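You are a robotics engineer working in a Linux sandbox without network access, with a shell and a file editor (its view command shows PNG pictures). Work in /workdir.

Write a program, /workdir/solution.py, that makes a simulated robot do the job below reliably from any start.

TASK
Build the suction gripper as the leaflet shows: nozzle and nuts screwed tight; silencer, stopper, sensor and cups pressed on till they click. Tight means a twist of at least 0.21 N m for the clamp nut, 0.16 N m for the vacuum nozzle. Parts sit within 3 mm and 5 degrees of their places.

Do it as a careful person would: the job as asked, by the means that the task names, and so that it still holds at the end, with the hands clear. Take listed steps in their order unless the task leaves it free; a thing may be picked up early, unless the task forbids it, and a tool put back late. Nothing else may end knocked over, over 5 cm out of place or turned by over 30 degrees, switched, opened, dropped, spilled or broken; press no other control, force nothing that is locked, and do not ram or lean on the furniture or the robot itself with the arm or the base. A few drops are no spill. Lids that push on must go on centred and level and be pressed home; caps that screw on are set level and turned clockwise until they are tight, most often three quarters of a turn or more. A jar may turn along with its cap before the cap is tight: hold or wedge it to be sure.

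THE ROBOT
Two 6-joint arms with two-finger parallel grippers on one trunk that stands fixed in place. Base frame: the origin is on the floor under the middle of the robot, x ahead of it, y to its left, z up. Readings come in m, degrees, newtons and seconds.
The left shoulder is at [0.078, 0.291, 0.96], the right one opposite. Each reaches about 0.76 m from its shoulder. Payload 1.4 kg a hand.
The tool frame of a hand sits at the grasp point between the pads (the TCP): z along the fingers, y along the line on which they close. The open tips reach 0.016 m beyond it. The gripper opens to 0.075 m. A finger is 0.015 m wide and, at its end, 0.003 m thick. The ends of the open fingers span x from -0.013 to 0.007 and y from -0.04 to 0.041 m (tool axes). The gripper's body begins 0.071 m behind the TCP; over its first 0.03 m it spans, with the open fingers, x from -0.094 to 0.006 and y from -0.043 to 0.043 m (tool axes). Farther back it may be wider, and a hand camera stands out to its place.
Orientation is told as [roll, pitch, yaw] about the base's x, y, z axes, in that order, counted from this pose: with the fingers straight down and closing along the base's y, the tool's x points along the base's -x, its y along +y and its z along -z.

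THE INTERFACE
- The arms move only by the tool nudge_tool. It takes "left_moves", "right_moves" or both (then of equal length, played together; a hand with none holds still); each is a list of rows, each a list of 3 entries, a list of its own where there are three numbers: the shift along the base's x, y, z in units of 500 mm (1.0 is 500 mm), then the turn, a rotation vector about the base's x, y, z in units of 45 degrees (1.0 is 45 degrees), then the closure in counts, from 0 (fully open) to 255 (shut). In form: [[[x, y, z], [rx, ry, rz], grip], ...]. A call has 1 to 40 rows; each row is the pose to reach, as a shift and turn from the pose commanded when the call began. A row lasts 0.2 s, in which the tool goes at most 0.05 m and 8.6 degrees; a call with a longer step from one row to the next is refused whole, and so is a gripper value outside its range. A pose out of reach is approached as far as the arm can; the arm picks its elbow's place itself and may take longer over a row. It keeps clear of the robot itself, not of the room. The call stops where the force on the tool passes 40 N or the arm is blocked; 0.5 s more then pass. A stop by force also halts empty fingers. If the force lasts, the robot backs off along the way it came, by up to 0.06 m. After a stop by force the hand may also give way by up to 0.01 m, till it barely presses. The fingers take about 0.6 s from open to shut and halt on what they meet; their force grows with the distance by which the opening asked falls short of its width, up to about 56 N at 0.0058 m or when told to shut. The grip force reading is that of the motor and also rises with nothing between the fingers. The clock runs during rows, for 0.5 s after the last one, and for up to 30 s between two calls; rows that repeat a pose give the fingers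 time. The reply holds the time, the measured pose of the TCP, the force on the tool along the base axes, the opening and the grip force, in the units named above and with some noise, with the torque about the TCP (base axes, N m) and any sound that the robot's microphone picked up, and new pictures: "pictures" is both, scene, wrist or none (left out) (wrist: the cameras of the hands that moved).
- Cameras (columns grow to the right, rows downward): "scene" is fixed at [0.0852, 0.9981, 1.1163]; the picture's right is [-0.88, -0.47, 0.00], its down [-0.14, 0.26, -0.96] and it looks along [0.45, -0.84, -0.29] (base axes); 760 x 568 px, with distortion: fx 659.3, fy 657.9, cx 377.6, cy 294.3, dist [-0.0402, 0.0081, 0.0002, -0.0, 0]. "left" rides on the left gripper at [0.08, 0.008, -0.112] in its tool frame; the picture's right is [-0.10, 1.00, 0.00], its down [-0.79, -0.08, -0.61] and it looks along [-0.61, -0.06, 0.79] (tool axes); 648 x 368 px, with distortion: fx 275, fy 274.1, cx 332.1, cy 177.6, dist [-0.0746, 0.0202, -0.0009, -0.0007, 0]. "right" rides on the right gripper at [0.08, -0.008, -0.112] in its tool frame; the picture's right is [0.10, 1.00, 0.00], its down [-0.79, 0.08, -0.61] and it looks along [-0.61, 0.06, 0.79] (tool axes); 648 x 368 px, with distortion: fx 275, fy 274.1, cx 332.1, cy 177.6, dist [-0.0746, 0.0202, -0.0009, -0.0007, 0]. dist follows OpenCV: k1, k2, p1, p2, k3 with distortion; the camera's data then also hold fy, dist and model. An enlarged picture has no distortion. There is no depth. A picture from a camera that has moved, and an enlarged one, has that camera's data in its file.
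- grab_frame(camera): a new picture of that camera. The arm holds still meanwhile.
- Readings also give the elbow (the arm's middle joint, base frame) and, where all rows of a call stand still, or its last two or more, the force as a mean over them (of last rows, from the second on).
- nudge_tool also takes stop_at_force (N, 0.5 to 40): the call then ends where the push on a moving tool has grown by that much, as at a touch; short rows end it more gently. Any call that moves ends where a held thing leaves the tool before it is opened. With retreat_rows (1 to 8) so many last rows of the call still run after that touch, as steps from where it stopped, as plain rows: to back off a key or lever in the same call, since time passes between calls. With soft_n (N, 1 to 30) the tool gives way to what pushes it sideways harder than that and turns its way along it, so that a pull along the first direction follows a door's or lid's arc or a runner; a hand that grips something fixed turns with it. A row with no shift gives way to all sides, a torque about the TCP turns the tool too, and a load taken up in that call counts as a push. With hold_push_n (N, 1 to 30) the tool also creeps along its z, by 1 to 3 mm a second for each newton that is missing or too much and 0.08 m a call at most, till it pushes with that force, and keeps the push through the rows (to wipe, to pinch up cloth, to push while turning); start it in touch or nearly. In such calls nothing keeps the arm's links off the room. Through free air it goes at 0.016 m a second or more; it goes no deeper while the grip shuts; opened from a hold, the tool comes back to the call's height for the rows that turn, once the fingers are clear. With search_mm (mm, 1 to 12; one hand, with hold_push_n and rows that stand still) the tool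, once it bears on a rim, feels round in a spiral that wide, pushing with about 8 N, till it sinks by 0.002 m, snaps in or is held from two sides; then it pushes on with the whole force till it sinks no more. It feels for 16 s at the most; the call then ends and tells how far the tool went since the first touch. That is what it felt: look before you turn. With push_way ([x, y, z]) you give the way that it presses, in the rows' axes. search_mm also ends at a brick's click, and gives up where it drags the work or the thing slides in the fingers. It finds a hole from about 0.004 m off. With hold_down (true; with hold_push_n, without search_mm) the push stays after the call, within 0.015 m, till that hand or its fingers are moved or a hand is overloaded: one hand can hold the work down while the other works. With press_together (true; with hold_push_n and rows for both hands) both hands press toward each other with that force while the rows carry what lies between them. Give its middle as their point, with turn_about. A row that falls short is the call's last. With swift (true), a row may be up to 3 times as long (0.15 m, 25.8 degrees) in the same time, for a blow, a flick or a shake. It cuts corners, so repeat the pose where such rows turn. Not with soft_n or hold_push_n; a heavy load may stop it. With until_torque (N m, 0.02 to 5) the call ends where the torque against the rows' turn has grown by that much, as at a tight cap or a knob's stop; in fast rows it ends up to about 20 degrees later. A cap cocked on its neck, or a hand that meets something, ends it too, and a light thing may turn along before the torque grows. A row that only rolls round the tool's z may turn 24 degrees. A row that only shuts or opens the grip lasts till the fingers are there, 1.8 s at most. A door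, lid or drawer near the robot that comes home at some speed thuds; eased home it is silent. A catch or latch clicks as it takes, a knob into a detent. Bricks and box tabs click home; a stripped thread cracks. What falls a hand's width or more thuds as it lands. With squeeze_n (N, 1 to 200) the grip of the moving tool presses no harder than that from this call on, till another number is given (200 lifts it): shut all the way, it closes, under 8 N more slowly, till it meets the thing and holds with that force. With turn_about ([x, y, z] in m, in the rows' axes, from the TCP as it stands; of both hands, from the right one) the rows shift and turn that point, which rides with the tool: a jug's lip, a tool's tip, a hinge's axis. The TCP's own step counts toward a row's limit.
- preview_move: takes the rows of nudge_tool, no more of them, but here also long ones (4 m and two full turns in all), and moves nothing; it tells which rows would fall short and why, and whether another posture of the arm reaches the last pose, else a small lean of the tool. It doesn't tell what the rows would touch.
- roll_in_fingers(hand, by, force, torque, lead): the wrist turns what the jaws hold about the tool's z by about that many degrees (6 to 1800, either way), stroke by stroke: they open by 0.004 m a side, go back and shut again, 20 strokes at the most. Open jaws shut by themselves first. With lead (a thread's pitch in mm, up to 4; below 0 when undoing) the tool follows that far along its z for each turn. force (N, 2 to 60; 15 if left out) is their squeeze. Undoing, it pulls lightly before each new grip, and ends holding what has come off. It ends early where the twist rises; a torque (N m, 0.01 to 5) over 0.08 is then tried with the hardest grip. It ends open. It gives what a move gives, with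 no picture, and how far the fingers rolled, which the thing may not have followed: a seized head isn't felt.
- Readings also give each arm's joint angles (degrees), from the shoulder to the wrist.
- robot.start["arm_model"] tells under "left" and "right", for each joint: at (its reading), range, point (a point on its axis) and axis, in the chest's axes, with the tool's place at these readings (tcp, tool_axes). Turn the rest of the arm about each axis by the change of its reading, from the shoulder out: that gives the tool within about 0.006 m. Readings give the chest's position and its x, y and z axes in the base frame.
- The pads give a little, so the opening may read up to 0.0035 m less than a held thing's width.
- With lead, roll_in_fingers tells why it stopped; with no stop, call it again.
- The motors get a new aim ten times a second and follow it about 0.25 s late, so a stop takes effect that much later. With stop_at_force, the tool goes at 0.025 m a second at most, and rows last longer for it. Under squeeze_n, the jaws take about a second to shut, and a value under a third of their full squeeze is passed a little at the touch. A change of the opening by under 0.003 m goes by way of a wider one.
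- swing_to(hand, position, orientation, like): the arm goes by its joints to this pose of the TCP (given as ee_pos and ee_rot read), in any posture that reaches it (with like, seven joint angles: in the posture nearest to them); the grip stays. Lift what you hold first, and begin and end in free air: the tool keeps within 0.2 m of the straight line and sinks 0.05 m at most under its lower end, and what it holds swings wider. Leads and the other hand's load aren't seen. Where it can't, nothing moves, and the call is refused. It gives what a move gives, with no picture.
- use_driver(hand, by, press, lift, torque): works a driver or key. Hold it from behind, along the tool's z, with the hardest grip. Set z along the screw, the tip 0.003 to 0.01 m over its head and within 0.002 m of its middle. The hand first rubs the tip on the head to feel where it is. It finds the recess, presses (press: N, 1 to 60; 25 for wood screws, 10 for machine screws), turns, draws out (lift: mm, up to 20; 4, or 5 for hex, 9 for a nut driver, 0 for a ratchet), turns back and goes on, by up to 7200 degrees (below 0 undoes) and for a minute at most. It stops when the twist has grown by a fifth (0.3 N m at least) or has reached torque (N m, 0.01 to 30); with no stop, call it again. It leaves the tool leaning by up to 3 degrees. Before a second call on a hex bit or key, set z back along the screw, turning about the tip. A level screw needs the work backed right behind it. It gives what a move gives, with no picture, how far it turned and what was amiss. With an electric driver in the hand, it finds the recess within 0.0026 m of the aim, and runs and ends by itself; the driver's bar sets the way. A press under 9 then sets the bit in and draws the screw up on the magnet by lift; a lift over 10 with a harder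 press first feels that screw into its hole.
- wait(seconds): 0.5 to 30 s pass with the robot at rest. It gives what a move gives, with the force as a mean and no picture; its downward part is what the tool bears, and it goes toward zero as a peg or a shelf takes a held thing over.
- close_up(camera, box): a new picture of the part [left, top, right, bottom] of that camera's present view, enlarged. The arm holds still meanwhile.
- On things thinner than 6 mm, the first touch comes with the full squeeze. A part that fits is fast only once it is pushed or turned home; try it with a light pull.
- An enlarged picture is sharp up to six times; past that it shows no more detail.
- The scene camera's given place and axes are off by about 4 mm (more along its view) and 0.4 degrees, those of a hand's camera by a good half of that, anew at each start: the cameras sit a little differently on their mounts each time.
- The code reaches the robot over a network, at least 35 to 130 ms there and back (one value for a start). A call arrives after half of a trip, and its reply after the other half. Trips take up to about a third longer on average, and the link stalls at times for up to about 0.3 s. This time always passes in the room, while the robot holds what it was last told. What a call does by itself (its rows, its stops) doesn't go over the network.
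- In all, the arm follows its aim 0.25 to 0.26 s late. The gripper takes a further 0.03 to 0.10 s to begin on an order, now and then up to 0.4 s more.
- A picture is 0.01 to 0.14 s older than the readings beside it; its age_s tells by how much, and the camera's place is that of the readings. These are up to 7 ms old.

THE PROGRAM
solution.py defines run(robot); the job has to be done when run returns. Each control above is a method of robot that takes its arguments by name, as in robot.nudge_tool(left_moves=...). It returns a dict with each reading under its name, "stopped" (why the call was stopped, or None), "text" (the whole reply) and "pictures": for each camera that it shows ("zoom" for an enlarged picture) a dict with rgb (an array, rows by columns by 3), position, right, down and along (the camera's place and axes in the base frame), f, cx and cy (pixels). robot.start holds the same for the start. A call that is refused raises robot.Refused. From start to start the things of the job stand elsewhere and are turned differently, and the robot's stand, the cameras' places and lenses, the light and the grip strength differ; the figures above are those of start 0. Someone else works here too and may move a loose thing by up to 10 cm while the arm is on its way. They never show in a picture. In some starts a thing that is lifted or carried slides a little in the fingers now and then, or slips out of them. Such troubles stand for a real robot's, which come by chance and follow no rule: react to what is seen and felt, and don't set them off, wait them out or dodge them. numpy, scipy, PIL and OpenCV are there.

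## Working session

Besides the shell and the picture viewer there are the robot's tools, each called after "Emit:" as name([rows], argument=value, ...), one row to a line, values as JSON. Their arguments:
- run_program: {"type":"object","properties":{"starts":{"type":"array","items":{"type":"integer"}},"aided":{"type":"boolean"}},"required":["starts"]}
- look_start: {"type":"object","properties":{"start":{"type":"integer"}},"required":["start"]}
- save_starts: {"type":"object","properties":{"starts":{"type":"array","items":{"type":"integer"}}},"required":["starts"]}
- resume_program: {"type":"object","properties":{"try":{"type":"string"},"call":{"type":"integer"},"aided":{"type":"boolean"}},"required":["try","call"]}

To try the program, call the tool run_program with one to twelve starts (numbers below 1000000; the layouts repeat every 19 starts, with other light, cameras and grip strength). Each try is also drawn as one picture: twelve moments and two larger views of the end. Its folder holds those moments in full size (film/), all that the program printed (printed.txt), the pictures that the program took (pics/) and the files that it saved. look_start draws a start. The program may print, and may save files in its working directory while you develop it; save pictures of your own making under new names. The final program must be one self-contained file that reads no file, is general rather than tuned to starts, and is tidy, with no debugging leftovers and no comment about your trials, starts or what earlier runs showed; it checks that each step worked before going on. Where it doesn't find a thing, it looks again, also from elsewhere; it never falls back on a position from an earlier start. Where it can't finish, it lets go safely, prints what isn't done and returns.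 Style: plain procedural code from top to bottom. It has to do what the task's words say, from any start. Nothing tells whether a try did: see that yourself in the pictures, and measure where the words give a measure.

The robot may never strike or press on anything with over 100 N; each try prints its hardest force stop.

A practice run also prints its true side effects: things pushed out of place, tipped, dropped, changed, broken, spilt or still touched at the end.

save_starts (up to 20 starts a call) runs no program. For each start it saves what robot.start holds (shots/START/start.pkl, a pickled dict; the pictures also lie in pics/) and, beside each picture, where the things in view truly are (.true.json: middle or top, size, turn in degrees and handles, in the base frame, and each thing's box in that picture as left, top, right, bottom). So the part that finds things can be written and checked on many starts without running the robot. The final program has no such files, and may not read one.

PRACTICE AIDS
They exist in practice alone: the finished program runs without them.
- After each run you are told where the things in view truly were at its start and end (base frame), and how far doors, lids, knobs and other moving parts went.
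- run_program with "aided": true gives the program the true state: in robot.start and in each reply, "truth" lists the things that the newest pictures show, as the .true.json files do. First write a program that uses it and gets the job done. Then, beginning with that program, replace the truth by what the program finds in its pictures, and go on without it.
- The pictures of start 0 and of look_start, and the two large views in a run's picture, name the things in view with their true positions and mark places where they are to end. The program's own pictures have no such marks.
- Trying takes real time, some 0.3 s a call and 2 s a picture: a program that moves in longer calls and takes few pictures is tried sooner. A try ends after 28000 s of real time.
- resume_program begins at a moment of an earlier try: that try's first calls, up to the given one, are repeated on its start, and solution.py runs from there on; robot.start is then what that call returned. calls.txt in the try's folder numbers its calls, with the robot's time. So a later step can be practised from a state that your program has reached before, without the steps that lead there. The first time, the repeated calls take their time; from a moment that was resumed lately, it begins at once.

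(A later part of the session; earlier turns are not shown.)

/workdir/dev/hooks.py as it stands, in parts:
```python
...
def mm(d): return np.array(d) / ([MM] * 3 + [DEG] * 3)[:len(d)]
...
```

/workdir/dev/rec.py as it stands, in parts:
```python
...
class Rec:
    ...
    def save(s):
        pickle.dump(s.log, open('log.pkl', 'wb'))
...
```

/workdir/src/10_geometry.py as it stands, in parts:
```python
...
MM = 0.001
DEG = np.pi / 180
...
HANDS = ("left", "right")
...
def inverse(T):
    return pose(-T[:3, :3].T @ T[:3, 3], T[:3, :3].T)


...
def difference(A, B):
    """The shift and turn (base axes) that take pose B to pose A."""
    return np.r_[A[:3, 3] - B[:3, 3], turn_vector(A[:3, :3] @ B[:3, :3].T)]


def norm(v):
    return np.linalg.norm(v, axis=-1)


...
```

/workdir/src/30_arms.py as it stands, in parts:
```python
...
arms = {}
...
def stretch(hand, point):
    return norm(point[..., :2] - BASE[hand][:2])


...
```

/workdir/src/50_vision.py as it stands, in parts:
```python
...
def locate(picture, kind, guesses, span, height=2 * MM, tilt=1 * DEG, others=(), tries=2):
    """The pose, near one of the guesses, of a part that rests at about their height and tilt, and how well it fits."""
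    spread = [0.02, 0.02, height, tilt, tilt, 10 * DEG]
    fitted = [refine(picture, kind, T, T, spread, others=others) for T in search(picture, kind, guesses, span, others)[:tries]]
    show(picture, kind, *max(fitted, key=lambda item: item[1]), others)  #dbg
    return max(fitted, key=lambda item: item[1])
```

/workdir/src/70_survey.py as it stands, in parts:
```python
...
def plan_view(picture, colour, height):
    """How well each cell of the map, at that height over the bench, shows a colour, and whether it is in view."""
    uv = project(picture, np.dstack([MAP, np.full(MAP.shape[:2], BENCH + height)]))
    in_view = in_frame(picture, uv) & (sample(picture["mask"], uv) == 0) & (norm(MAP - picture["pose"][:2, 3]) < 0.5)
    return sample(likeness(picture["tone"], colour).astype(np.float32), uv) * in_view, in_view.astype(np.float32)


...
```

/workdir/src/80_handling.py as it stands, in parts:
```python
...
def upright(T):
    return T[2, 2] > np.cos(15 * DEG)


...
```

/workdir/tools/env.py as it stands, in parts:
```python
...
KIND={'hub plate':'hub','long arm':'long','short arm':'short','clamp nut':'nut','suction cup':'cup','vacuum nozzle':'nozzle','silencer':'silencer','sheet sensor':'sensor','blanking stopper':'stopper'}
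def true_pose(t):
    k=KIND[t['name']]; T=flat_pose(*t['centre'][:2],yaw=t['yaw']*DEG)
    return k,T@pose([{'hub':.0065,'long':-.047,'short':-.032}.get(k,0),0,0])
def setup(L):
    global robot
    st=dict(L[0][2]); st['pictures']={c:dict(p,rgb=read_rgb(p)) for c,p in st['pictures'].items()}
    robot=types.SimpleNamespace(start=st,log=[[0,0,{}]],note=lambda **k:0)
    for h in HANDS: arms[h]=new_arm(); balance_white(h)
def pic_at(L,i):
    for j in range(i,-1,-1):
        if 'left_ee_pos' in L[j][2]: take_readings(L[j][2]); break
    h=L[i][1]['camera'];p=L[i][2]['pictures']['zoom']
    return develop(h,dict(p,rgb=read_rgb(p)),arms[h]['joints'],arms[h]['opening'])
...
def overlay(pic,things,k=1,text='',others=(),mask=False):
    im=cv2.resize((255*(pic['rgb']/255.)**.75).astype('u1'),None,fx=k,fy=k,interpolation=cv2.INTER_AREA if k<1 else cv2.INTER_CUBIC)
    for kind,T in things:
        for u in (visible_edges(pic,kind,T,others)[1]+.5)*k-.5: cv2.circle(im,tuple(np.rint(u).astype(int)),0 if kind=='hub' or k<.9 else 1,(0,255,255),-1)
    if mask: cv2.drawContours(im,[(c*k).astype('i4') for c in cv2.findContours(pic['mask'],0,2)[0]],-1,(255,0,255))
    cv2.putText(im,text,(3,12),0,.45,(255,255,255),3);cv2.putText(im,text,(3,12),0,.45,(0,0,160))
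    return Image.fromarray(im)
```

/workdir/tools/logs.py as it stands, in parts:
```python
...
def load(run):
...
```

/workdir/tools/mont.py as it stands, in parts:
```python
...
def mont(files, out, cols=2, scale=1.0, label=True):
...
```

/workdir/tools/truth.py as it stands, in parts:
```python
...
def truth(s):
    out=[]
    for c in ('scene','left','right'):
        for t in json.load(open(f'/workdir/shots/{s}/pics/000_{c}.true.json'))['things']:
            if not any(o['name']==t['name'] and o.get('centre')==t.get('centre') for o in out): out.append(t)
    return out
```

```bash
cd /workdir && cat src/90_assembly.py; cat dev/aid.py dev/e1.py dev/e3.py dev/hooks.py dev/rec.py tools/build.py tools/env.py tools/fits.py
```

```text
# ---------------------------------------------------------------- the leaflet's steps

def new_step(kind, x, y, z, yaw, depth, host=0):
    """A part's seat (mm, degrees) on the part of the host step, and how far it goes on from the first touch."""
    return dict(kind=kind, seat=flat_pose(x * MM, y * MM, z * MM, yaw * DEG), depth=depth * MM, host=host, part=None, done=False)


ARM_KINDS = ("long", "long", "short", "short")
STEPS = ([new_step("hub", 0, 0, 0, 0, 0), new_step("nozzle", 0, 0, PLATE, 0, 11)]
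         + [new_step(kind, x, y, PLATE, yaw, 26) for kind, (x, y, yaw) in zip(ARM_KINDS, STUDS)]
         + [new_step("nut", x, y, PLATE + ARM_THICK, 0, 12) for x, y, _ in STUDS]
         + [new_step("silencer", 0, 0, PLATE + 26, 0, 8.5), new_step("stopper", 0, RING_Y, 2, 0, 10), new_step("sensor", 0, -RING_Y, 2, 0, 10)]
         + [new_step("cup", POST[kind], 0, 30, 0, 10, host=2 + k) for k, kind in enumerate(ARM_KINDS)])
TIGHT = {"nozzle": 0.16, "nut": 0.21}
THREAD = 6.5 * MM
OUTSPREAD = np.vstack([COARSE["hub"]] + [apply(step["seat"], COARSE[step["kind"]]) for step in STEPS[2:6]])


def host_of(step):
    return STEPS[step["host"]]["part"]


def seat_of(step):
    return host_of(step)["pose"] @ step["seat"]


def footprint(points, step=0.014):
    return points[np.unique(np.floor(points[:, :2] / step), axis=0, return_index=True)[1]]


def hub_way(goal):
    start = parts[0]["pose"]
    return np.array([nudged(start, difference(goal, start) * share) for share in np.linspace(0, 1, 11)])


def hub_strain(stands):
    """How far hub poses are from letting an upright hand work at every stud; zero where they do with room to spare."""
    strain = np.zeros(len(stands))
    for step in STEPS[1:6]:
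        seats = stands @ step["seat"]
        stud, end = seats[:, :3, 3], (seats @ pose([POST.get(step["kind"], 0) * MM, 0, 0]))[:, :3, 3]
        strain += np.min([ramp(np.abs(stretch(hand, stud) - 0.35), 0.1, 0.125) for hand in HANDS], axis=0) ** 2
        strain += np.min([ramp(stretch(hand, end), 0.54, 0.6) for hand in HANDS], axis=0) ** 2
        strain += ramp(stud[:, 0], 0.31, 0.28) ** 2 + ramp(end[:, 0], 0.26, 0.22) ** 2
        if step["kind"] in POST:
            rooms = [solve(hand, seats @ flat_pose(0.018, 0, 0.05, yaw) @ pinch(0))[1] for hand in HANDS for yaw in (0, np.pi)]
            strain += ramp(np.max(rooms, axis=0), 8 * DEG, 0) ** 2
    return strain


def choose_stand():
    """The pose for the hub that suits the work and is reached with the least shifting of it and of other parts."""
    here = parts[0]["pose"]
    places = here[:2, 3] + lattice(np.arange(-16, 8), np.arange(-16, 17)) * 0.02
    yaws = np.arange(-90, 91, 15) * DEG
    stands = flat_poses(places, yaw_of(here) + yaws)
    strain = hub_strain(stands)
    shift = norm(stands[:, :2, 3] - here[:2, 3]) + 0.06 * np.abs(np.tile(yaws, len(places)))
    cost = 5 * strain + 100 * (strain >= 1) + 6 * shift + 1.5 * (shift > MM)
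    cost += 100 * (room_at(apply_each(stands, footprint(OUTSPREAD, 0.025))).min(1) < 0.012)
    loose = [part for part in parts[1:] if part["state"] == "loose"]
    best = (np.inf, here, [], apply(here, footprint(OUTSPREAD))[:, :2])
    for k in np.argsort(cost)[:900]:
        if cost[k] >= best[0]:
            break
        swept = apply_each(hub_way(stands[k]), footprint(COARSE["hub"]))
        area = np.vstack([*swept[1:], apply(stands[k], footprint(OUTSPREAD))])[:, :2]
        tree = cKDTree(area)
        in_way = [part for part in loose if tree.query(apply(part["pose"], COARSE[part["kind"]][::3])[:, :2])[0].min() < 0.022]
        total = cost[k] + len(in_way) + 100 * (room_at(swept[2:]).min() < 0.008)
        if total < best[0]:
            best = (total, stands[k], in_way, area)
    log("stand", best[1][:2, 3], "%.0f cost %.1f" % (yaw_of(best[1]) / DEG, best[0]), [part["kind"] for part in best[2]])  #dbg
    return best[1:]


def slide_hub(goal):
    """Takes the hub by its middle stud and slides it as far toward the goal as one grip allows."""
    hub, way, tree, options = parts[0], hub_way(goal), obstacles(parts[0]), []
    studs = cKDTree(apply(hub["pose"], FINE["hub"][(FINE["hub"][:, 2] > 0.014) & (norm(FINE["hub"][:, :2]) > 0.02)]))
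    for hand in HANDS:
        for lean in LEANS[3:11]:
            holds = pose(UP * 21 * MM) @ TURNS @ pinch(lean)
            costs = effort(hand, (way[:, None] @ holds).reshape(-1, 4, 4), 0.024, tree).reshape(len(way), -1)
            costs[0] += effort(hand, way[0] @ holds, 0.024, studs)
            costs = np.maximum.accumulate(costs)
            for hold, column in zip(holds, costs.T):
                count = np.isfinite(column).sum()
                if count > 1:
                    grasp = dict(hand=hand, hold=inverse(hold), opening=0.024, width=0.01, lean=lean, rank=0, cost=column[count - 1] + lean / 10)
                    options.append((grasp["cost"] - 2 * count, count, grasp))
    if not options:
        raise Trouble("no hand can take the hub")
    _, count, grasp = min(options, key=lambda option: option[0])
    hand = grasp["hand"]
    pick_up(hub, grasp)
    follow(hand, solve(hand, hub_way(goal)[:count] @ inverse(grasp["hold"]))[0], 0.3, free=False, push=-2)
    let_go(hand, "loose")
    hub["pose"] = flat_pose(*hub["pose"][:2, 3], BENCH, yaw_of(hub["pose"]))
    log("  slid", count, mm(difference(hub["pose"], goal)))  #dbg
    travel(hand, viewpoint(hand, hub["pose"][:3, 3], 0.26))
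    if not observe(hand, hub, 0.03):
        hub["state"] = "lost"
        raise Trouble("the hub did not follow the hand")


def set_up_hub():
    """Brings the hub within reach of upright hands and clears the room that the gripper will take."""
    for _ in range(6):
        goal, in_way, bench["reserved"] = choose_stand()
        for part in sorted(in_way, key=lambda part: part["pose"][0, 3]):
            bring(part, [(hand, heading) for hand in HANDS for heading in (0, np.pi)])
        if norm(difference(goal, parts[0]["pose"])) < 0.01:
            return
        slide_hub(goal)
    raise Trouble("the hub does not come to its place")


def approach(step, hand, hold, width, tree):
    """The easiest turn of a held part about its seat, and its cost."""
    turns = TURNS[:1] if step["kind"] in POST else TURNS
    poses = seat_of(step) @ turns @ inverse(hold)
    cost = effort(hand, pose(UP * 2 * MM) @ poses, width + 7 * MM, tree)
    cost[solve(hand, pose(UP * (step["depth"] + 0.008)) @ poses)[1] < 0] = np.inf
    return turns[cost.argmin()], cost.min()


def fetch(steps):
    """Picks up a part for one of these like steps, after standing it somewhere handier if need be."""
    kind = steps[0]["kind"]
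    for _ in range(4):
        loose = [part for part in parts if part["kind"] == kind and part["state"] == "loose"]
        if not loose:
            raise Trouble("no %s is to be seen" % kind)
        options = []
        for part in loose:
            tree = obstacles(part)
            for grasp in grasps("left", part) + grasps("right", part) if upright(part["pose"]) else []:
                if grasp["rank"] == 0 and 0 <= grasp["lean"] <= 28:
                    options += [(grasp["cost"] + approach(step, grasp["hand"], grasp["hold"], grasp["width"], tree)[1], step, part, grasp)
                                for step in steps]
        cost, step, part, grasp = min(options, key=lambda option: option[0], default=(np.inf, None, None, None))
        if np.isfinite(cost):
            pick_up(part, grasp)
            return step, grasp["hand"]
        step, part = min(((step, part) for step in steps for part in loose), key=lambda pair: norm((seat_of(pair[0]) - pair[1]["pose"])[:3, 3]))
        along, height, width, _ = GRIPS[kind][0]
        tree = obstacles(part)
        takers = [(hand, heading) for hand in HANDS for heading in (0, np.pi) for lean in (0, 14, 21)
                  if np.isfinite(approach(step, hand, inverse(flat_pose(along * MM, 0, height * MM, heading) @ pinch(lean)), width * MM, tree)[1])]
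        if not takers:
            raise Trouble("no hand reaches the seat of the %s" % kind)
        bring(part, set(takers))
    raise Trouble("the %s can't be brought to hand" % kind)


def wiggle(hand, goal, point, radius, force):
    """Stirs the tool about the goal while it bears down, so that a part which hangs on an edge slips on."""
    rows = []
    for k in range(19):
        swing = radius * np.sin(k * np.pi / 18) ** 0.5 * np.array([np.cos(k), np.sin(k), 0])
        q = solve(hand, nudged(goal, np.r_[swing, swing[1] * 3, -swing[0] * 3, radius * 8 * np.sin(k * np.pi / 6)]))[0]
        rows.append(q + lead(hand, q, 0) + force * bearing_down(hand, q, point))
    play(hand, rows)


def set_on(hand, step):
    """Lowers the held part onto its stud or into its hole, as far as it goes without force."""
    part, depth = arms[hand]["load"], step["depth"]
    rest = THREAD if step["kind"] in TIGHT else MM
    spin = approach(step, hand, part["in hand"], part["width"], obstacles())[0]

    def goal(rise):
        return shifted(seat_of(step), UP * rise) @ spin @ inverse(part["in hand"])

    def height():
        log("  at", mm(difference(tool_pose(hand) @ part["in hand"], seat_of(step) @ spin)))  #dbg
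        return ((tool_pose(hand) @ part["in hand"]) - seat_of(step))[2, 3]

    def look(span):
        if not observe(hand, host_of(step), span):
            raise Trouble("the seat of the %s is not where it was" % step["kind"])

    travel(hand, above(hand, goal(depth), 0.025))
    look_at_load(hand)
    look(0.015)
    for _ in range(3):
        glide(hand, goal(depth + 0.005), 0.25)
        look_at_load(hand)
        look(0.005)
        point = part["in hand"][:3, 3]
        settle(hand, goal(depth + 0.004), point)
        glide(hand, goal(depth - 0.006), 0.15, free=False)
        for radius in (0.004, 0.007):
            if height() > depth - 0.003:
                wiggle(hand, goal(depth - 0.003), point, radius, 2)
        if height() < depth - 0.0025:
            glide(hand, goal(rest - 0.004), 0.15, free=False)
            for radius, force in ((0.003, 3), (0.005, 4), (0.007, 6)):
                if height() > rest + 1.3 * MM:
                    wiggle(hand, goal(rest), point, radius, force)
            if height() < rest + 1.3 * MM:
                return goal(0)
        relax(hand)
    raise Trouble("the %s does not go on" % step["kind"])


def click_home(hand, goal):
    part = arms[hand]["load"]
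    for force in (4, 8, 11, 14, 18, 22):
        press(hand, goal, part["in hand"][:3, 3], [force - 2, force, force])
        log("  press", force, mm(difference(tool_pose(hand), goal)))  #dbg
        if any("snap" in sound or "click" in sound for sound in sounds):
            return
    relax(hand)
    raise Trouble("the %s did not click" % part["kind"])


def screw_tight(step):
    """Runs a nut down in strokes, gripped so lightly that the fingers slip once it bottoms; then tightens it, bearing down
    so that the bench holds the hub. The roll joint's lag behind its aim measures the twist."""
    part, kind = step["part"], step["kind"]
    _, level, width, _ = GRIPS[kind][0]
    hand = nearer_hand(seat_of(step)[:3, 3])
    arm, rise = arms[hand], THREAD

    def at(angle):
        stud = seat_of(step)[:3, 3]
        return flat_pose(*stud[:2], stud[2] + rise + (level + 0.5) * MM, bearing(hand, stud) + angle * DEG) @ pinch(0)

    def arc(start, end, count):
        return solve(hand, np.array([at(angle) for angle in np.linspace(start, end, count + 1)[1:]]))[0]

    def twist(start, end, force):
        path = arc(start, end, int(abs(end - start) / 7) + 1)
        play(hand, [q + lead(hand, q, 0) + force * bearing_down(hand, q, PAD) for q in [*path, path[-1]]])
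        return (arm["joints"] - arm["command"] + lead(hand, arm["joints"], -1))[5] * STIFFNESS[5]

    def look():
        if not observe(hand, parts[0], 0.012):
            raise Trouble("the hub is not where it was")
        T = shifted(seat_of(step), UP * rise)
        picture = snap(hand, apply(T, middle_of(kind)), 0.06)
        part["pose"], quality = refine(picture, kind, T, T, [0.3 * MM, 0.3 * MM, 3 * MM, 0.005, 0.005, 0.005], reaches=(12, 8, 5, 3, 2.5))
        show(picture, kind, part["pose"], quality)  #dbg
        log("  rise %.1f q %.2f" % ((part["pose"] - seat_of(step))[2, 3] / MM, quality))  #dbg
        return np.clip((part["pose"] - seat_of(step))[2, 3], 0, THREAD)

    park(OTHER[hand])
    set_grip(hand, (width + 12) * MM)
    travel(hand, above(hand, at(100), 0.035))
    rise = look()
    glide(hand, at(100), 0.3)
    snug = False
    for stroke in range(16):
        rise, angle, felt = look(), 100, 0
        settle(hand, at(100), PAD, 0.8 * MM, 1.2 * MM, 1.2 * DEG)
        trace = []  #dbg
        if snug:
            set_grip(hand, 0)
            press(hand, at(100), PAD, [5, 10, 15, 20])
            while angle > 60 and felt < 2:
                torque = twist(angle, angle - 3, 20)
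                trace.append(torque)  #dbg
                felt = felt + 1 if torque > TIGHT[kind] + 0.13 else 0
                angle -= 3
            relax(hand)
        else:
            set_grip(hand, 0, 10)
            while angle > -100 and felt < 1:
                turn_by = 100 if rise > 2.5 * MM else 25
                torque = twist(angle, angle - turn_by, 3 if rise > THREAD - MM else 1)
                trace.append(torque)  #dbg
                felt += torque > 0.065 and rise < 2 * MM
                angle -= turn_by
        log("  stroke", stroke, snug, np.array(trace))  #dbg
        set_grip(hand, (width + 12) * MM)
        if snug and felt == 2:
            withdraw(hand)
            return
        snug = felt > 0 or rise < 0.5 * MM and not snug
        follow(hand, arc(angle, 100, 20))
    raise Trouble("the %s does not come tight" % kind)


def mount(kind):
    """Does one of the open steps for this kind of part."""
    steps = [step for step in STEPS if step["kind"] == kind and not step["done"]]
    step = next((step for step in steps if step["part"]), None)
    if step is None:
        step, hand = fetch(steps)
        part = arms[hand]["load"]
        sounds.clear()
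        goal = set_on(hand, step)
        if kind not in TIGHT and kind not in POST:
            click_home(hand, goal)
        step["part"] = part
        let_go(hand, "mounted")
        part["pose"] = shifted(seat_of(step), UP * THREAD * (kind in TIGHT))
        observe(hand, part, 0.005)
    if kind in TIGHT:
        screw_tight(step)
        step["part"]["pose"] = seat_of(step)
    step["done"] = True
import traceback
KIND={'hub plate':'hub','long arm':'long','short arm':'short','clamp nut':'nut','suction cup':'cup','vacuum nozzle':'nozzle','silencer':'silencer','sheet sensor':'sensor','blanking stopper':'stopper'}
def true_pose(t):
    k=KIND[t['name']]; T=flat_pose(*t['centre'][:2],yaw=t['yaw']*DEG)
    return k,T@pose([{'hub':.0065,'long':-.047,'short':-.032}.get(k,0),0,0])
def begin(r):
    global robot
    robot=Rec(r)
    if STATE:
        import base64,zlib
        a,p,b,s,lens,st=pickle.loads(zlib.decompress(base64.b64decode(STATE)))
        for x,y in zip(STEPS,st): x.update(part=y['part'],done=y['done'])
        arms.update(a); parts[:]=p; bench.update(b); sightings[:]=s
        robot.start=dict(r.start,pictures={h:dict(lens[h],rgb=np.zeros((368,648,3),'u1')) for h in HANDS})
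        take_readings(robot.wait(seconds=0.5))
        return True
    for h in HANDS: arms[h]=new_arm(); balance_white(h)
    take_readings(robot.start)
    for h in HANDS: anchor(h,np.clip(arms[h]["joints"],LOWEST,HIGHEST))
def checkpoint(name):
    take_readings(robot.wait(seconds=0.5))
    lens={h:{k:v for k,v in robot.start['pictures'][h].items() if k!='rgb'} for h in HANDS}
    pickle.dump((arms,parts,bench,sightings,lens,STEPS),open('state_%s.pkl'%name,'wb'))
    log('== checkpoint',name)
def aided_start():
    for t in robot.start['truth']:
        if t['name'] in KIND:
            k,T=true_pose(t); parts.append(dict(kind=k,pose=T,state='loose'))
    parts.sort(key=lambda p:p['kind']!='hub')
    H=parts[0]['pose']; bench.update(fixtures=np.array([[2,2,.74]]),stands=[np.array([H[0,3],H[1,3],yaw_of(H)])])
    for h in HANDS: sight_fingers(h)
    calibrate()
    for h in HANDS:
        log(h,study_hub(h,[(.3,15,0),(.24,0,50),(.24,0,-50),(.22,0,0),(.3,40,0),(.22,15,90),(.22,15,-90),(.36,25,0)]))
        log(arms[h]['calibration']/np.r_[[DEG]*9,[MM]*3,[DEG]*3,.01])
    log(np.array([norm(s['error']) for s in sightings]), mm(difference(parts[0]['pose'],H)))
def run(r):
    try:
        experiment(begin(r))
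    except Exception:
        log(traceback.format_exc()); print("CRASH",traceback.format_exc()[-100:])
    finally:
        robot.save()
def rd(h,tag=''):
    r=[l[2] for l in robot.log if 'left_ee_pos' in l[2]][-1]
    p=arms[h]['load']; T=tool_pose(h)@p['in hand'] if p else tool_pose(h)@pose([0,0,0],DOWN)
    X=inverse(parts[0]['pose'])@T
    print(tag,'at',X[:3,3]/MM,'tilt',X[:2,2]/DEG,'F',np.array(r[h+'_ft_force']),'Tz',r[h+'_ft_torque'][2],'w %.1f'%(r[h+'_grip_width']/MM),{k:v for k,v in r.items() if 'sound' in k or 'heard' in k})
def see_hub(h,target=None,size=.2):
    hub=parts[0]; p=arms[h]['load']
    pic=snap(h,hub['pose'][:3,3] if target is None else target,size)
    oth=standing(hub)+([(p['kind'],tool_pose(h)@p['in hand'])] if p else [])
    T,q=locate(pic,'hub',[hub['pose']@flat_pose(0,0,0,a*DEG) for a in (-10,0,10)],.02,.005,1*DEG,oth)
    print('   hub %.2f'%q,mm(difference(T,hub['pose']))); hub['pose']=T
def scene(X,z=6):
    pc=SCENE; R=np.c_[pc['right'],pc['down'],pc['along']]; x=R.T@(X-pc['position']); u=x[:2]/x[2]*pc['f']+[pc['cx'],pc['cy']]; w=np.array([380,284])/z; u=np.clip(u,w,[760,568]-w)
    robot.close_up(camera='scene',box=np.rint(np.r_[u-w,u+w]).astype(int).tolist())
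def extra(): return [t for t in robot.log[-1][2]['text'].split('chest axes')[1].split('\n')[1:] if t]
def again(f,*a):
    for i in range(4):
        try: return f(*a)
        except Trouble as e:
            log('TROUBLE',e)
            if 'differently' not in str(e): raise
def experiment(resumed):
    if not resumed:
        aided_start(); STEPS[0]['part']=parts[0]
        parts.append(dict(kind='stopper',pose=flat_pose(.68,-.348),state='loose'))
        bench['room']=np.clip(np.minimum(MAP_X[:,None]-.22,MAP_Y[None]+.2)+0*MAP_Y,0,1)
        checkpoint('cal'); again(set_up_hub); checkpoint('hub')
    for k,st in enumerate(STEPS[1:],1):
        if sum(s['done'] for s in STEPS[1:])<k: again(mount,st['kind']); checkpoint('%d'%k)
def experiment(resumed):
    bench.update(fixtures=np.array([[2,2,.74]]),stands=[])
    for h in HANDS: log('fingers',sight_fingers(h))
    calibrate()
    H=find_hub(); parts.append(dict(kind='hub',pose=H,state='loose')); bench['stands'].append(np.array([H[0,3],H[1,3],yaw_of(H)]))
    for h in HANDS:
        log(h,study_hub(h,[(.3,15,0),(.24,0,50),(.22,15,90),(.22,0,0),(.24,0,-50),(.22,15,-90),(.3,40,0),(.36,25,0)]))
    robot.cal()
    for h in HANDS[::-1]:
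        for x,y in OVERVIEWS:
            p=scan(x,y*SIDE[h],h,NEEDED); robot.log[p['call']][2]['overview']=True
    checkpoint('survey')
    print(' '.join('%s%.2f'%(p['kind'][:3],p['quality']) for p in sorted(parts[1:],key=lambda p:p['kind'])))
    for h in HANDS:
        park(OTHER[h]); set_grip(h,.045)
        for p in sorted(parts[1:],key=lambda p:bearing(h,p['pose'][:3,3])):
            X=apply(p['pose'],middle_of(p['kind']))
            if nearer_hand(X)==h:
                for roll in (0,70):
                    travel(h,viewpoint(h,X,.17,0,roll,SAFE-.015),SAFE-.015); snap(h,X,size_of(p['kind'])+.03); robot.note(close=(p['kind'],p['pose']))
np.set_printoptions(precision=2, suppress=True, linewidth=200)
def show(picture, kind, T, quality, others=()):
    robot.log[picture['call']][2].setdefault('fits', []).append(dict(kind=kind, T=T, quality=quality, others=list(others),
        **{k: picture[k] for k in ('hand', 'joints', 'tool', 'opening', 'pose', 'f', 'centre')}, tint=arms[picture['hand']]['tint']))
def mm(d): return np.array(d) / ([MM] * 3 + [DEG] * 3)[:len(d)]
def log(*a):
    r=[l[2] for l in robot.log[-6:] if 't' in l[2]]
    with open('trace.txt','a') as f: print(len(robot.log)-1,'%.0fs'%(r[-1]['t'] if r else 0),*a,file=f)
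import pickle, time
class Rec:
    """development recorder: logs every call and its reply (without pixels)"""
    def __init__(s, robot):
        s._r = robot; s.start = robot.start; s.Refused = robot.Refused; s.log = []; s.npic = 0
        s._add('start', {}, robot.start, 0)
    def _add(s, name, kw, r, dt):
        d = {k: v for k, v in r.items() if k != 'pictures'}
        d['pictures'] = {c: {k: v for k, v in p.items() if k != 'rgb'} for c, p in (r.get('pictures') or {}).items()}
        s.log.append((name, kw, d, dt))
    def cal(s): s.note(cal={h:arms[h]['calibration'].copy() for h in HANDS})
    def note(s, **kw):
        s.log[-1][2].setdefault('notes', []).append(kw)
    def save(s):
        pickle.dump(s.log, open('log.pkl', 'wb'))
    def __getattr__(s, name):
        f = getattr(s._r, name)
        def g(**kw):
            t = time.time(); r = f(**kw); s._add(name, kw, r, time.time() - t); return r
        return g
import sys, glob, base64, zlib
src=''.join(open(f).read() for f in sorted(glob.glob('/workdir/src/*.py')))
if sys.argv[1]=='final':
    out=''.join(l for l in src.splitlines(True) if not l.rstrip().endswith('#dbg'))
else:
    st=[f for f in sys.argv[1:] if f.endswith('.pkl')]
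    out=src+'\n'+open('/workdir/dev/rec.py').read()+open('/workdir/dev/hooks.py').read()+''.join(open(f).read() for f in sys.argv[1:] if f not in st)
    out+='\nSTATE=%r\n'%(base64.b64encode(zlib.compress(open(st[0],'rb').read())) if st else None)
open('/workdir/solution.py','w').write(out); compile(out,'solution.py','exec')
import os; os.environ['OMP_NUM_THREADS']=os.environ['OPENBLAS_NUM_THREADS']='1'
import sys,types,time; sys.path[:0]=['/workdir/tools','/workdir/dev']
from logs import load as load_log, rgb as read_rgb, pickle, glob, Image
from mont import mont
from truth import truth
for f in sorted(glob.glob('/workdir/src/*.py'))+['/workdir/dev/hooks.py']: exec(compile(open(f).read(),f,'exec'))
KIND={'hub plate':'hub','long arm':'long','short arm':'short','clamp nut':'nut','suction cup':'cup','vacuum nozzle':'nozzle','silencer':'silencer','sheet sensor':'sensor','blanking stopper':'stopper'}
def true_pose(t):
    k=KIND[t['name']]; T=flat_pose(*t['centre'][:2],yaw=t['yaw']*DEG)
    return k,T@pose([{'hub':.0065,'long':-.047,'short':-.032}.get(k,0),0,0])
def setup(L):
    global robot
    st=dict(L[0][2]); st['pictures']={c:dict(p,rgb=read_rgb(p)) for c,p in st['pictures'].items()}
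    robot=types.SimpleNamespace(start=st,log=[[0,0,{}]],note=lambda **k:0)
    for h in HANDS: arms[h]=new_arm(); balance_white(h)
def pic_at(L,i):
    for j in range(i,-1,-1):
        if 'left_ee_pos' in L[j][2]: take_readings(L[j][2]); break
    h=L[i][1]['camera'];p=L[i][2]['pictures']['zoom']
    return develop(h,dict(p,rgb=read_rgb(p)),arms[h]['joints'],arms[h]['opening'])
def pic_of_fit(l,f):
    im=read_rgb(l[2]['pictures']['zoom']); p={k:f[k] for k in ('hand','joints','tool','opening','pose','f','centre')}
    p.update(rgb=im,image=16*np.sqrt(cv2.GaussianBlur(im.astype('f4'),(0,0),.7)+4),tone=tones(im)-f['tint'],call=0); p['mask']=hand_mask(p); return p
def overlay(pic,things,k=1,text='',others=(),mask=False):
    im=cv2.resize((255*(pic['rgb']/255.)**.75).astype('u1'),None,fx=k,fy=k,interpolation=cv2.INTER_AREA if k<1 else cv2.INTER_CUBIC)
    for kind,T in things:
        for u in (visible_edges(pic,kind,T,others)[1]+.5)*k-.5: cv2.circle(im,tuple(np.rint(u).astype(int)),0 if kind=='hub' or k<.9 else 1,(0,255,255),-1)
    if mask: cv2.drawContours(im,[(c*k).astype('i4') for c in cv2.findContours(pic['mask'],0,2)[0]],-1,(255,0,255))
    cv2.putText(im,text,(3,12),0,.45,(255,255,255),3);cv2.putText(im,text,(3,12),0,.45,(0,0,160))
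    return Image.fromarray(im)
# usage: fits.py run first last [cols] [scale] [maxq] ; shows the fits made on pictures between two calls
exec(open('/workdir/tools/env.py').read())
ims=[]
a=sys.argv[1:]; cols=int(a[3]) if len(a)>3 else 3; k=float(a[4]) if len(a)>4 else .66; maxq=float(a[5]) if len(a)>5 else 9
for run in a[0].split(','):
    L=load_log(run)
    for i,l in enumerate(L):
        if not int(a[1])%len(L)<=i<=int(a[2]) or 'zoom' not in l[2]['pictures']: continue
        F=l[2].get('fits')
        if F and min(f['quality'] for f in F)<maxq:
            p=pic_of_fit(l,F[0]); ims.append(overlay(p,[(f['kind'],f['T']) for f in F[-4:]],k,'%d '%i+' '.join('%s %.2f'%(f['kind'],f['quality']) for f in F[-4:]),F[-1]['others']))
        elif not F and maxq==9:
            im=cv2.resize(read_rgb(l[2]['pictures']['zoom']),None,fx=k,fy=k); im=im[:int(372*k),:int(648*k)].copy(); cv2.putText(im,str(i),(3,12),0,.45,(0,0,255)); ims.append(Image.fromarray(im))
print(len(ims)); mont(ims[:cols*int(3.3/k)],'/tmp/m.png',cols)
```

View /workdir/start0/pics/000_scene.png

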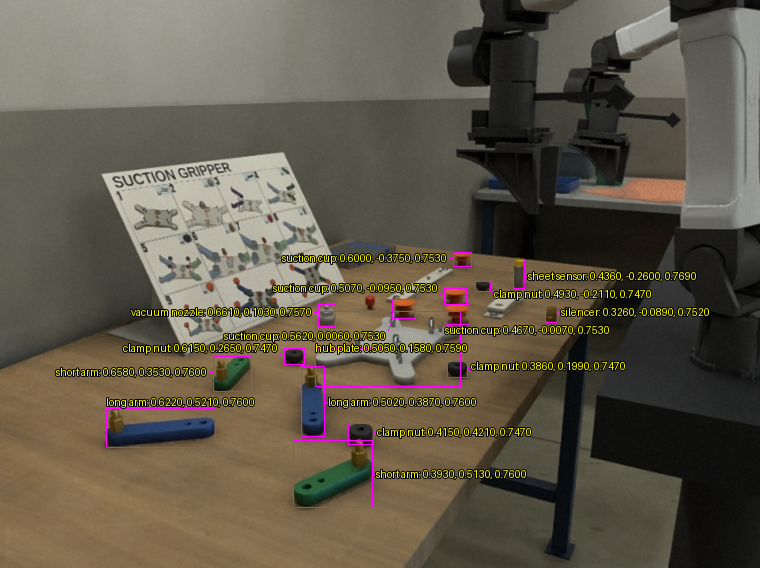

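```bash
cd /workdir && cat tools/truth.py tools/logs.py tools/mont.py; ls runs/017_start13 | head -20; cat runs/017_start13/trace.txt | head; python3 - <<'E'
exec(open('/workdir/tools/env.py').read())
L=load_log('017_start13')
for i,l in enumerate(L):
    for n in l[2].get('notes',[]):
        if 'cand' in n:
            k,p,T,q=n['cand']
            if q>.4: print(i,k,T[:3,3].round(3),'up' if upright(T) else 'LY','%.2f'%q)
print(sum('cand' in n for l in L for n in l[2].get('notes',[])))
print([i for i,l in enumerate(L) if l[2].get('overview')])
for t in truth(13): print(t['name'],t.get('centre'),t.get('size'),t.get('yaw'))
E
```

```text
import json
def truth(s):
    out=[]
    for c in ('scene','left','right'):
        for t in json.load(open(f'/workdir/shots/{s}/pics/000_{c}.true.json'))['things']:
            if not any(o['name']==t['name'] and o.get('centre')==t.get('centre') for o in out): out.append(t)
    return out
import pickle, glob, os, numpy as np
from PIL import Image
def load(run):
    d=glob.glob(f'/workdir/runs/{run}*')[0]
    L=pickle.load(open(d+'/log.pkl','rb'))
    files=sorted([f for f in glob.glob(d+'/pics/*.png')],key=lambda f:int(os.path.basename(f).split('_')[0]))
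    by={}
    for f in files: by.setdefault(os.path.basename(f)[:-4].split('_')[1],[]).append(f)
    cnt={}
    for l in L:
        for c,p in l[2]['pictures'].items(): cnt[c]=cnt.get(c,0)+1
    for c in by: by[c]=by[c][len(by[c])-cnt.get(c,0):]
    for l in L:
        for c,p in l[2]['pictures'].items():
            if by.get(c): p['file']=by[c].pop(0)
    return L
def rgb(p): return np.array(Image.open(p['file']).convert('RGB'))
import sys
from PIL import Image, ImageDraw
def mont(files, out, cols=2, scale=1.0, label=True):
    ims=[Image.open(f).convert('RGB') if isinstance(f,str) else f for f in files]
    ims=[i.resize((int(i.width*scale),int(i.height*scale)),Image.LANCZOS) for i in ims]
    w=max(i.width for i in ims);h=max(i.height for i in ims)
    rows=(len(ims)+cols-1)//cols
    M=Image.new('RGB',(w*cols,h*rows))
    d=ImageDraw.Draw(M)
    for k,i in enumerate(ims):
        M.paste(i,((k%cols)*w,(k//cols)*h))
        if label and isinstance(files[k],str): d.text(((k%cols)*w+3,(k//cols)*h+3),'/'.join(files[k].split('/')[-3:]),fill=(255,255,0))
    M.save(out)
if __name__=='__main__':
    mont(sys.argv[4:],sys.argv[1],int(sys.argv[2]),float(sys.argv[3]))
calls.txt
film
film.png
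log.pkl
pics
printed.txt
solution.py
state_survey.pkl
trace.txt
3 2s fingers True
4 2s fingers True
27 44s left 8
45 87s right 8
260 260s == checkpoint survey
50 long [0.38 0.21 0.74] up 0.77
52 short [0.37 0.01 0.74] up 0.77
53 cup [ 0.42 -0.13  0.74] up 0.94
54 sensor [ 0.58 -0.17  0.74] up 0.65
56 stopper [ 0.53 -0.14  0.74] up 0.87
57 silencer [ 0.57 -0.37  0.74] up 0.92
58 nut [ 0.55 -0.23  0.74] up 0.78
59 nut [0.48 0.07 0.74] up 0.77
60 nut [0.46 0.13 0.74] up 0.77
61 nut [0.41 0.31 0.74] up 0.84
66 nut [ 0.81 -0.34  0.74] up 0.44
68 nozzle [ 0.81 -0.34  0.74] up 0.85
72 nozzle [0.33 0.   0.75] LY 0.41
80 short [0.81 0.03 0.74] up 0.42
81 short [0.59 0.36 0.74] up 0.85
83 nut [ 0.88 -0.39  0.75] LY 0.55
84 nut [0.86 0.11 0.75] LY 0.44
85 nut [ 0.86 -0.44  0.74] up 0.46
86 nut [ 0.84 -0.13  0.75] LY 0.44
88 nut [0.82 0.08 0.75] LY 0.42
90 nut [ 0.82 -0.14  0.76] LY 0.45
99 long [ 0.6  -0.72  0.74] up 0.60
102 nut [ 0.86 -0.55  0.75] LY 0.48
107 nut [ 0.81 -0.1   0.76] LY 0.47
108 nut [ 0.85 -0.5   0.74] up 0.44
111 nut [ 0.81 -0.1   0.75] LY 0.46
127 cup [ 0.43 -0.43  0.74] up 0.95
141 long [ 0.48 -0.82  0.74] up 0.40
142 cup [ 0.48 -0.33  0.75] LY 0.52
143 cup [ 0.38 -0.26  0.74] up 0.79
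147 nut [ 0.3  -0.49  0.75] LY 0.55
149 nozzle [ 0.46 -0.24  0.75] LY 0.44
163 cup [ 0.49 -0.33  0.75] LY 0.78
173 nozzle [ 0.47 -0.23  0.75] LY 0.46
186 long [0.71 0.44 0.74] up 0.42
187 long [0.77 0.42 0.74] up 0.42
191 nut [ 0.47 -0.23  0.75] LY 0.43
193 nut [0.8  0.18 0.75] LY 0.50
196 nozzle [ 0.47 -0.21  0.74] up 0.47
198 nozzle [0.78 0.19 0.76] LY 0.41
201 nozzle [ 0.47 -0.21  0.74] up 0.49
206 long [0.77 0.41 0.74] up 0.44
217 long [0.77 0.41 0.74] up 0.65
222 nut [0.8  0.03 0.75] LY 0.42
243 nut [0.3  0.5  0.75] LY 0.48
249 nut [ 0.31 -0.19  0.75] LY 0.57
250 nut [0.31 0.27 0.75] LY 0.41
251 nut [ 0.28 -0.05  0.75] LY 0.61
252 nut [ 0.31 -0.24  0.75] LY 0.55
253 nut [ 0.31 -0.09  0.75] LY 0.60
188
[48, 74, 96, 122, 140, 158, 185, 203, 215, 234, 240, 248]
hub plate [0.615, 0.083, 0.759] [0.218, 0.157, 0.038] -99.0
long arm [0.737, 0.369, 0.76] [0.12, 0.026, 0.04] -136.0
long arm [0.424, 0.212, 0.76] [0.12, 0.026, 0.04] 0.0
short arm [0.61, 0.328, 0.76] [0.09, 0.026, 0.04] -58.0
short arm [0.384, 0.044, 0.76] [0.09, 0.026, 0.04] 70.0
clamp nut [0.48, 0.071, 0.747] [0.028, 0.028, 0.015] 111.0
suction cup [0.417, -0.131, 0.753] [0.04, 0.04, 0.026] 58.0
clamp nut [0.412, 0.304, 0.747] [0.028, 0.028, 0.015] -126.0
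suction cup [0.428, -0.428, 0.753] [0.04, 0.04, 0.026] -179.0
clamp nut [0.455, 0.124, 0.747] [0.028, 0.028, 0.015] 106.0
suction cup [0.476, -0.347, 0.755] [0.04, 0.04, 0.026] 175.0
clamp nut [0.545, -0.234, 0.747] [0.028, 0.028, 0.015] 1.0
suction cup [0.383, -0.262, 0.753] [0.04, 0.04, 0.026] 165.0
vacuum nozzle [0.803, -0.344, 0.757] [0.028, 0.028, 0.034] 101.0
silencer [0.564, -0.372, 0.752] [0.019, 0.019, 0.025] 79.0
sheet sensor [0.572, -0.172, 0.769] [0.019, 0.019, 0.058] -76.0
```

```bash
cd /workdir && cat > /tmp/a.py <<'E'
exec(open('/workdir/tools/env.py').read())
L=load_log('017_start13'); setup(L)
a,p,b,s,lens,st=pickle.load(open('runs/017_start13/state_survey.pkl','rb'))
for h in HANDS: arms[h]['calibration']=a[h]['calibration']
ov=[i for i,l in enumerate(L) if l[2].get('overview')]
pics=[pic_at(L,i) for i in ov]
mont([overlay(p,[],.6,str(i)) for p,i in zip(pics,ov)],'/tmp/m.png',3)
W=sum(plan_view(p,'wood',0)[0] for p in pics); V=sum(plan_view(p,'wood',0)[1] for p in pics)
M=np.max([plan_view(p,'wood',0)[0] for p in pics],axis=0)
im=np.dstack([W/np.maximum(V,1),M,(V==0)*.5])
Image.fromarray((im[::-1,::-1]*255).astype('u1')).save('/tmp/w.png')
E
python3 /tmp/a.py
```

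```text
(no output)
```

View /tmp/m.png

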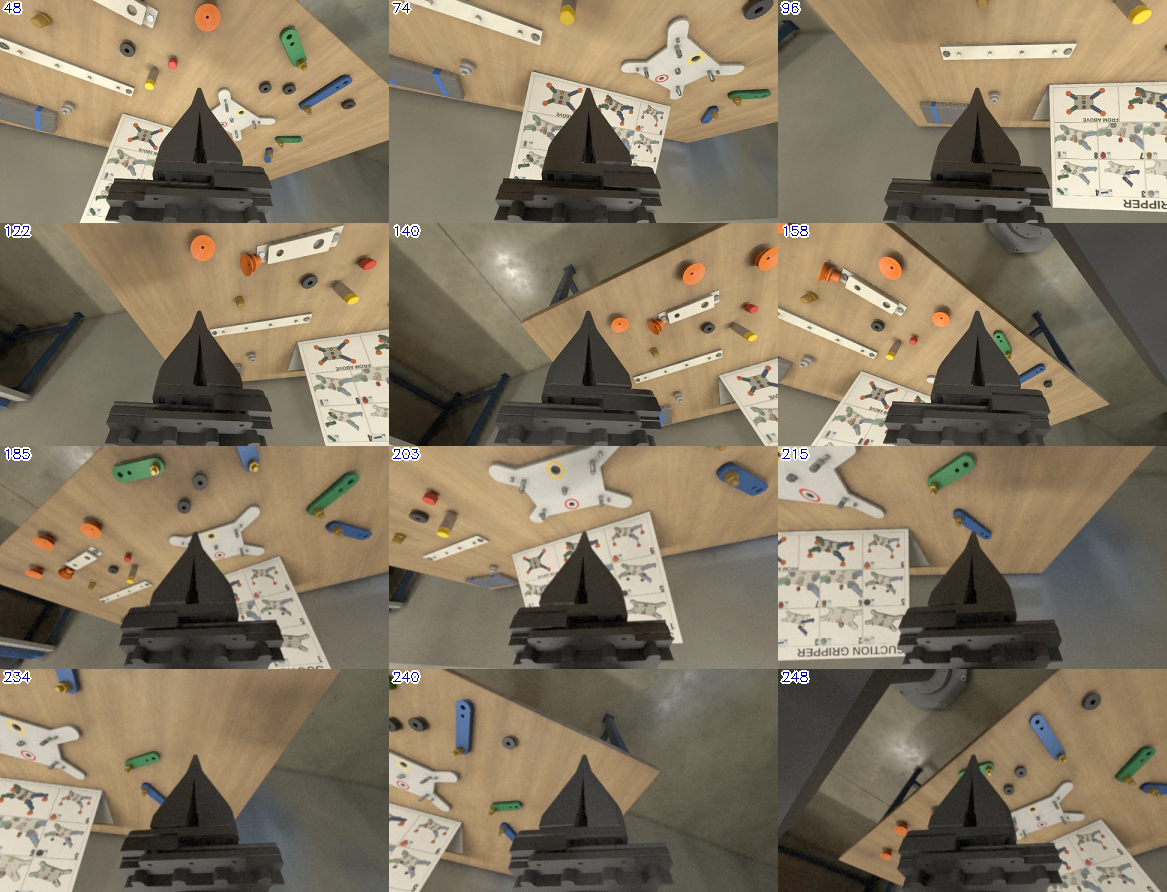

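View /tmp/w.png

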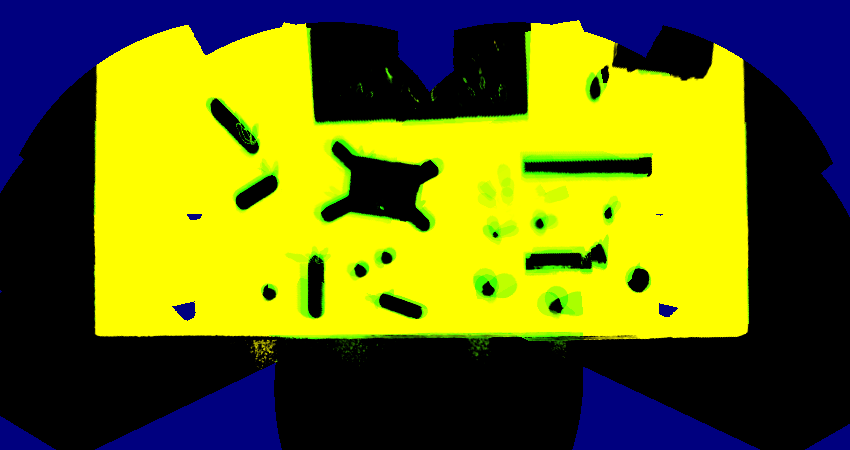

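```bash
cd /workdir && cat > /tmp/a.py <<'E'
exec(open('/workdir/tools/env.py').read())
L=load_log('017_start13'); setup(L)
a,p,b,s,lens,st=pickle.load(open('runs/017_start13/state_survey.pkl','rb'))
for h in HANDS: arms[h]['calibration']=a[h]['calibration']
TR=[true_pose(t) for t in truth(13) if t['name'] in KIND]
H=[T for k,T in TR if k=='hub'][0]; X=p[0]['pose']@inverse(H)
ims=[]
for i,l in enumerate(L):
    for n in l[2].get('notes',[]):
        if 'close' in n:
            k,T=n['close']; pic=pic_at(L,i)
            tt=[X@G for kk,G in TR if kk==k and norm((X@G-T)[:2,3])<.03]
            if not tt and k!='stopper': continue
            F,q=locate(pic,k,[T],.015,3*MM,(1 if upright(T) else 6)*DEG)
            print(i,pic['hand'][0],k,'%.2f'%q,'r %.2f'%stretch(pic['hand'],T[:3,3]),mm(difference(F,tt[0] if tt else T))[:5])
            if k in('nozzle','sensor','stopper') or not upright(T) or q<.7: ims.append(overlay(pic,[(k,F)],.6,'%d %s %.2f'%(i,k,q)))
mont(ims,'/tmp/m.png',3)
E
python3 /tmp/a.py
```

```text
263 l short 0.55 r 0.42 [-1.75 -1.74  1.67 -0.65  0.12]
265 l short 0.82 r 0.42 [-0.64 -1.27  1.17 -1.07  1.44]
267 l nut 0.79 r 0.48 [ 0.98  0.08 -1.63 -0.75 -0.06]
269 l nut 0.84 r 0.48 [ 0.27 -1.74 -1.29 -0.52 -1.02]
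271 l nut 0.81 r 0.43 [ 0.02  0.07 -1.44 -0.68 -0.56]
273 l nut 0.84 r 0.43 [ 0.14 -1.25 -1.33 -0.55 -0.99]
275 l long 0.76 r 0.33 [-0.45  0.18 -1.43  0.15 -1.55]
277 l long 0.64 r 0.33 [-0.07  0.07 -0.05 -0.58 -0.45]
279 l nut 0.90 r 0.35 [-0.73  1.05 -1.44 -0.36  0.69]
281 l nut 0.86 r 0.35 [-0.3  -0.1  -1.19 -0.39  0.33]
283 l short 0.57 r 0.53 [-2.35  1.9   0.69  0.1   0.92]
285 l short 0.68 r 0.53 [-1.09  1.43 -0.64 -0.8   0.16]
287 l long 0.65 r 0.72 [-0.65  3.96 -1.38  1.47  0.9 ]
289 l long 0.62 r 0.72 [-0.94  2.81 -0.25  1.62  0.8 ]
301 r cup 0.93 r 0.39 [-2.4  -1.67 -1.57  0.72  0.1 ]
303 r cup 0.95 r 0.39 [-1.8  -1.4  -1.39  0.56  0.27]
305 r silencer 0.84 r 0.51 [-2.24 -1.32 -2.07 -0.52 -0.4 ]
307 r silencer 0.93 r 0.51 [-0.8  -1.21 -2.77 -0.69 -0.23]
309 r cup 0.30 r 0.43 [  0.17  10.63   4.82  43.53 -54.33]
311 r cup 0.26 r 0.43 [ -0.1   11.52   6.39  44.29 -53.94]
313 r nozzle 0.85 r 0.75 [ 0.26  0.4  -4.94 -0.17 -0.3 ]
315 r nozzle 0.84 r 0.75 [ 0.48 -0.87 -4.35 -0.36 -0.44]
317 r cup 0.86 r 0.32 [-1.48 -1.15 -1.71 -0.23  0.54]
319 r cup 0.91 r 0.32 [-0.64 -1.8  -2.18 -0.26 -0.05]
321 r nut 0.80 r 0.49 [-1.82 -0.58 -1.42  0.39  0.93]
323 r nut 0.83 r 0.49 [-0.53 -0.23 -1.28  0.54  0.4 ]
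325 r sensor 0.62 r 0.53 [-0.67 -0.34 -2.83 -0.02  0.35]
327 r sensor 0.65 r 0.53 [-0.49 -0.64 -2.37 -0.06  0.14]
329 r stopper 0.86 r 0.50 [-1.43  2.1  -0.93 -0.11  0.08]
331 r stopper 0.92 r 0.50 [-1.3   2.24 -0.76 -0.29  0.42]
337 r cup 0.88 r 0.40 [-0.56 -0.59 -0.66  0.1  -0.11]
339 r cup 0.93 r 0.40 [-0.3  -0.04 -0.98  0.19  0.11]
```

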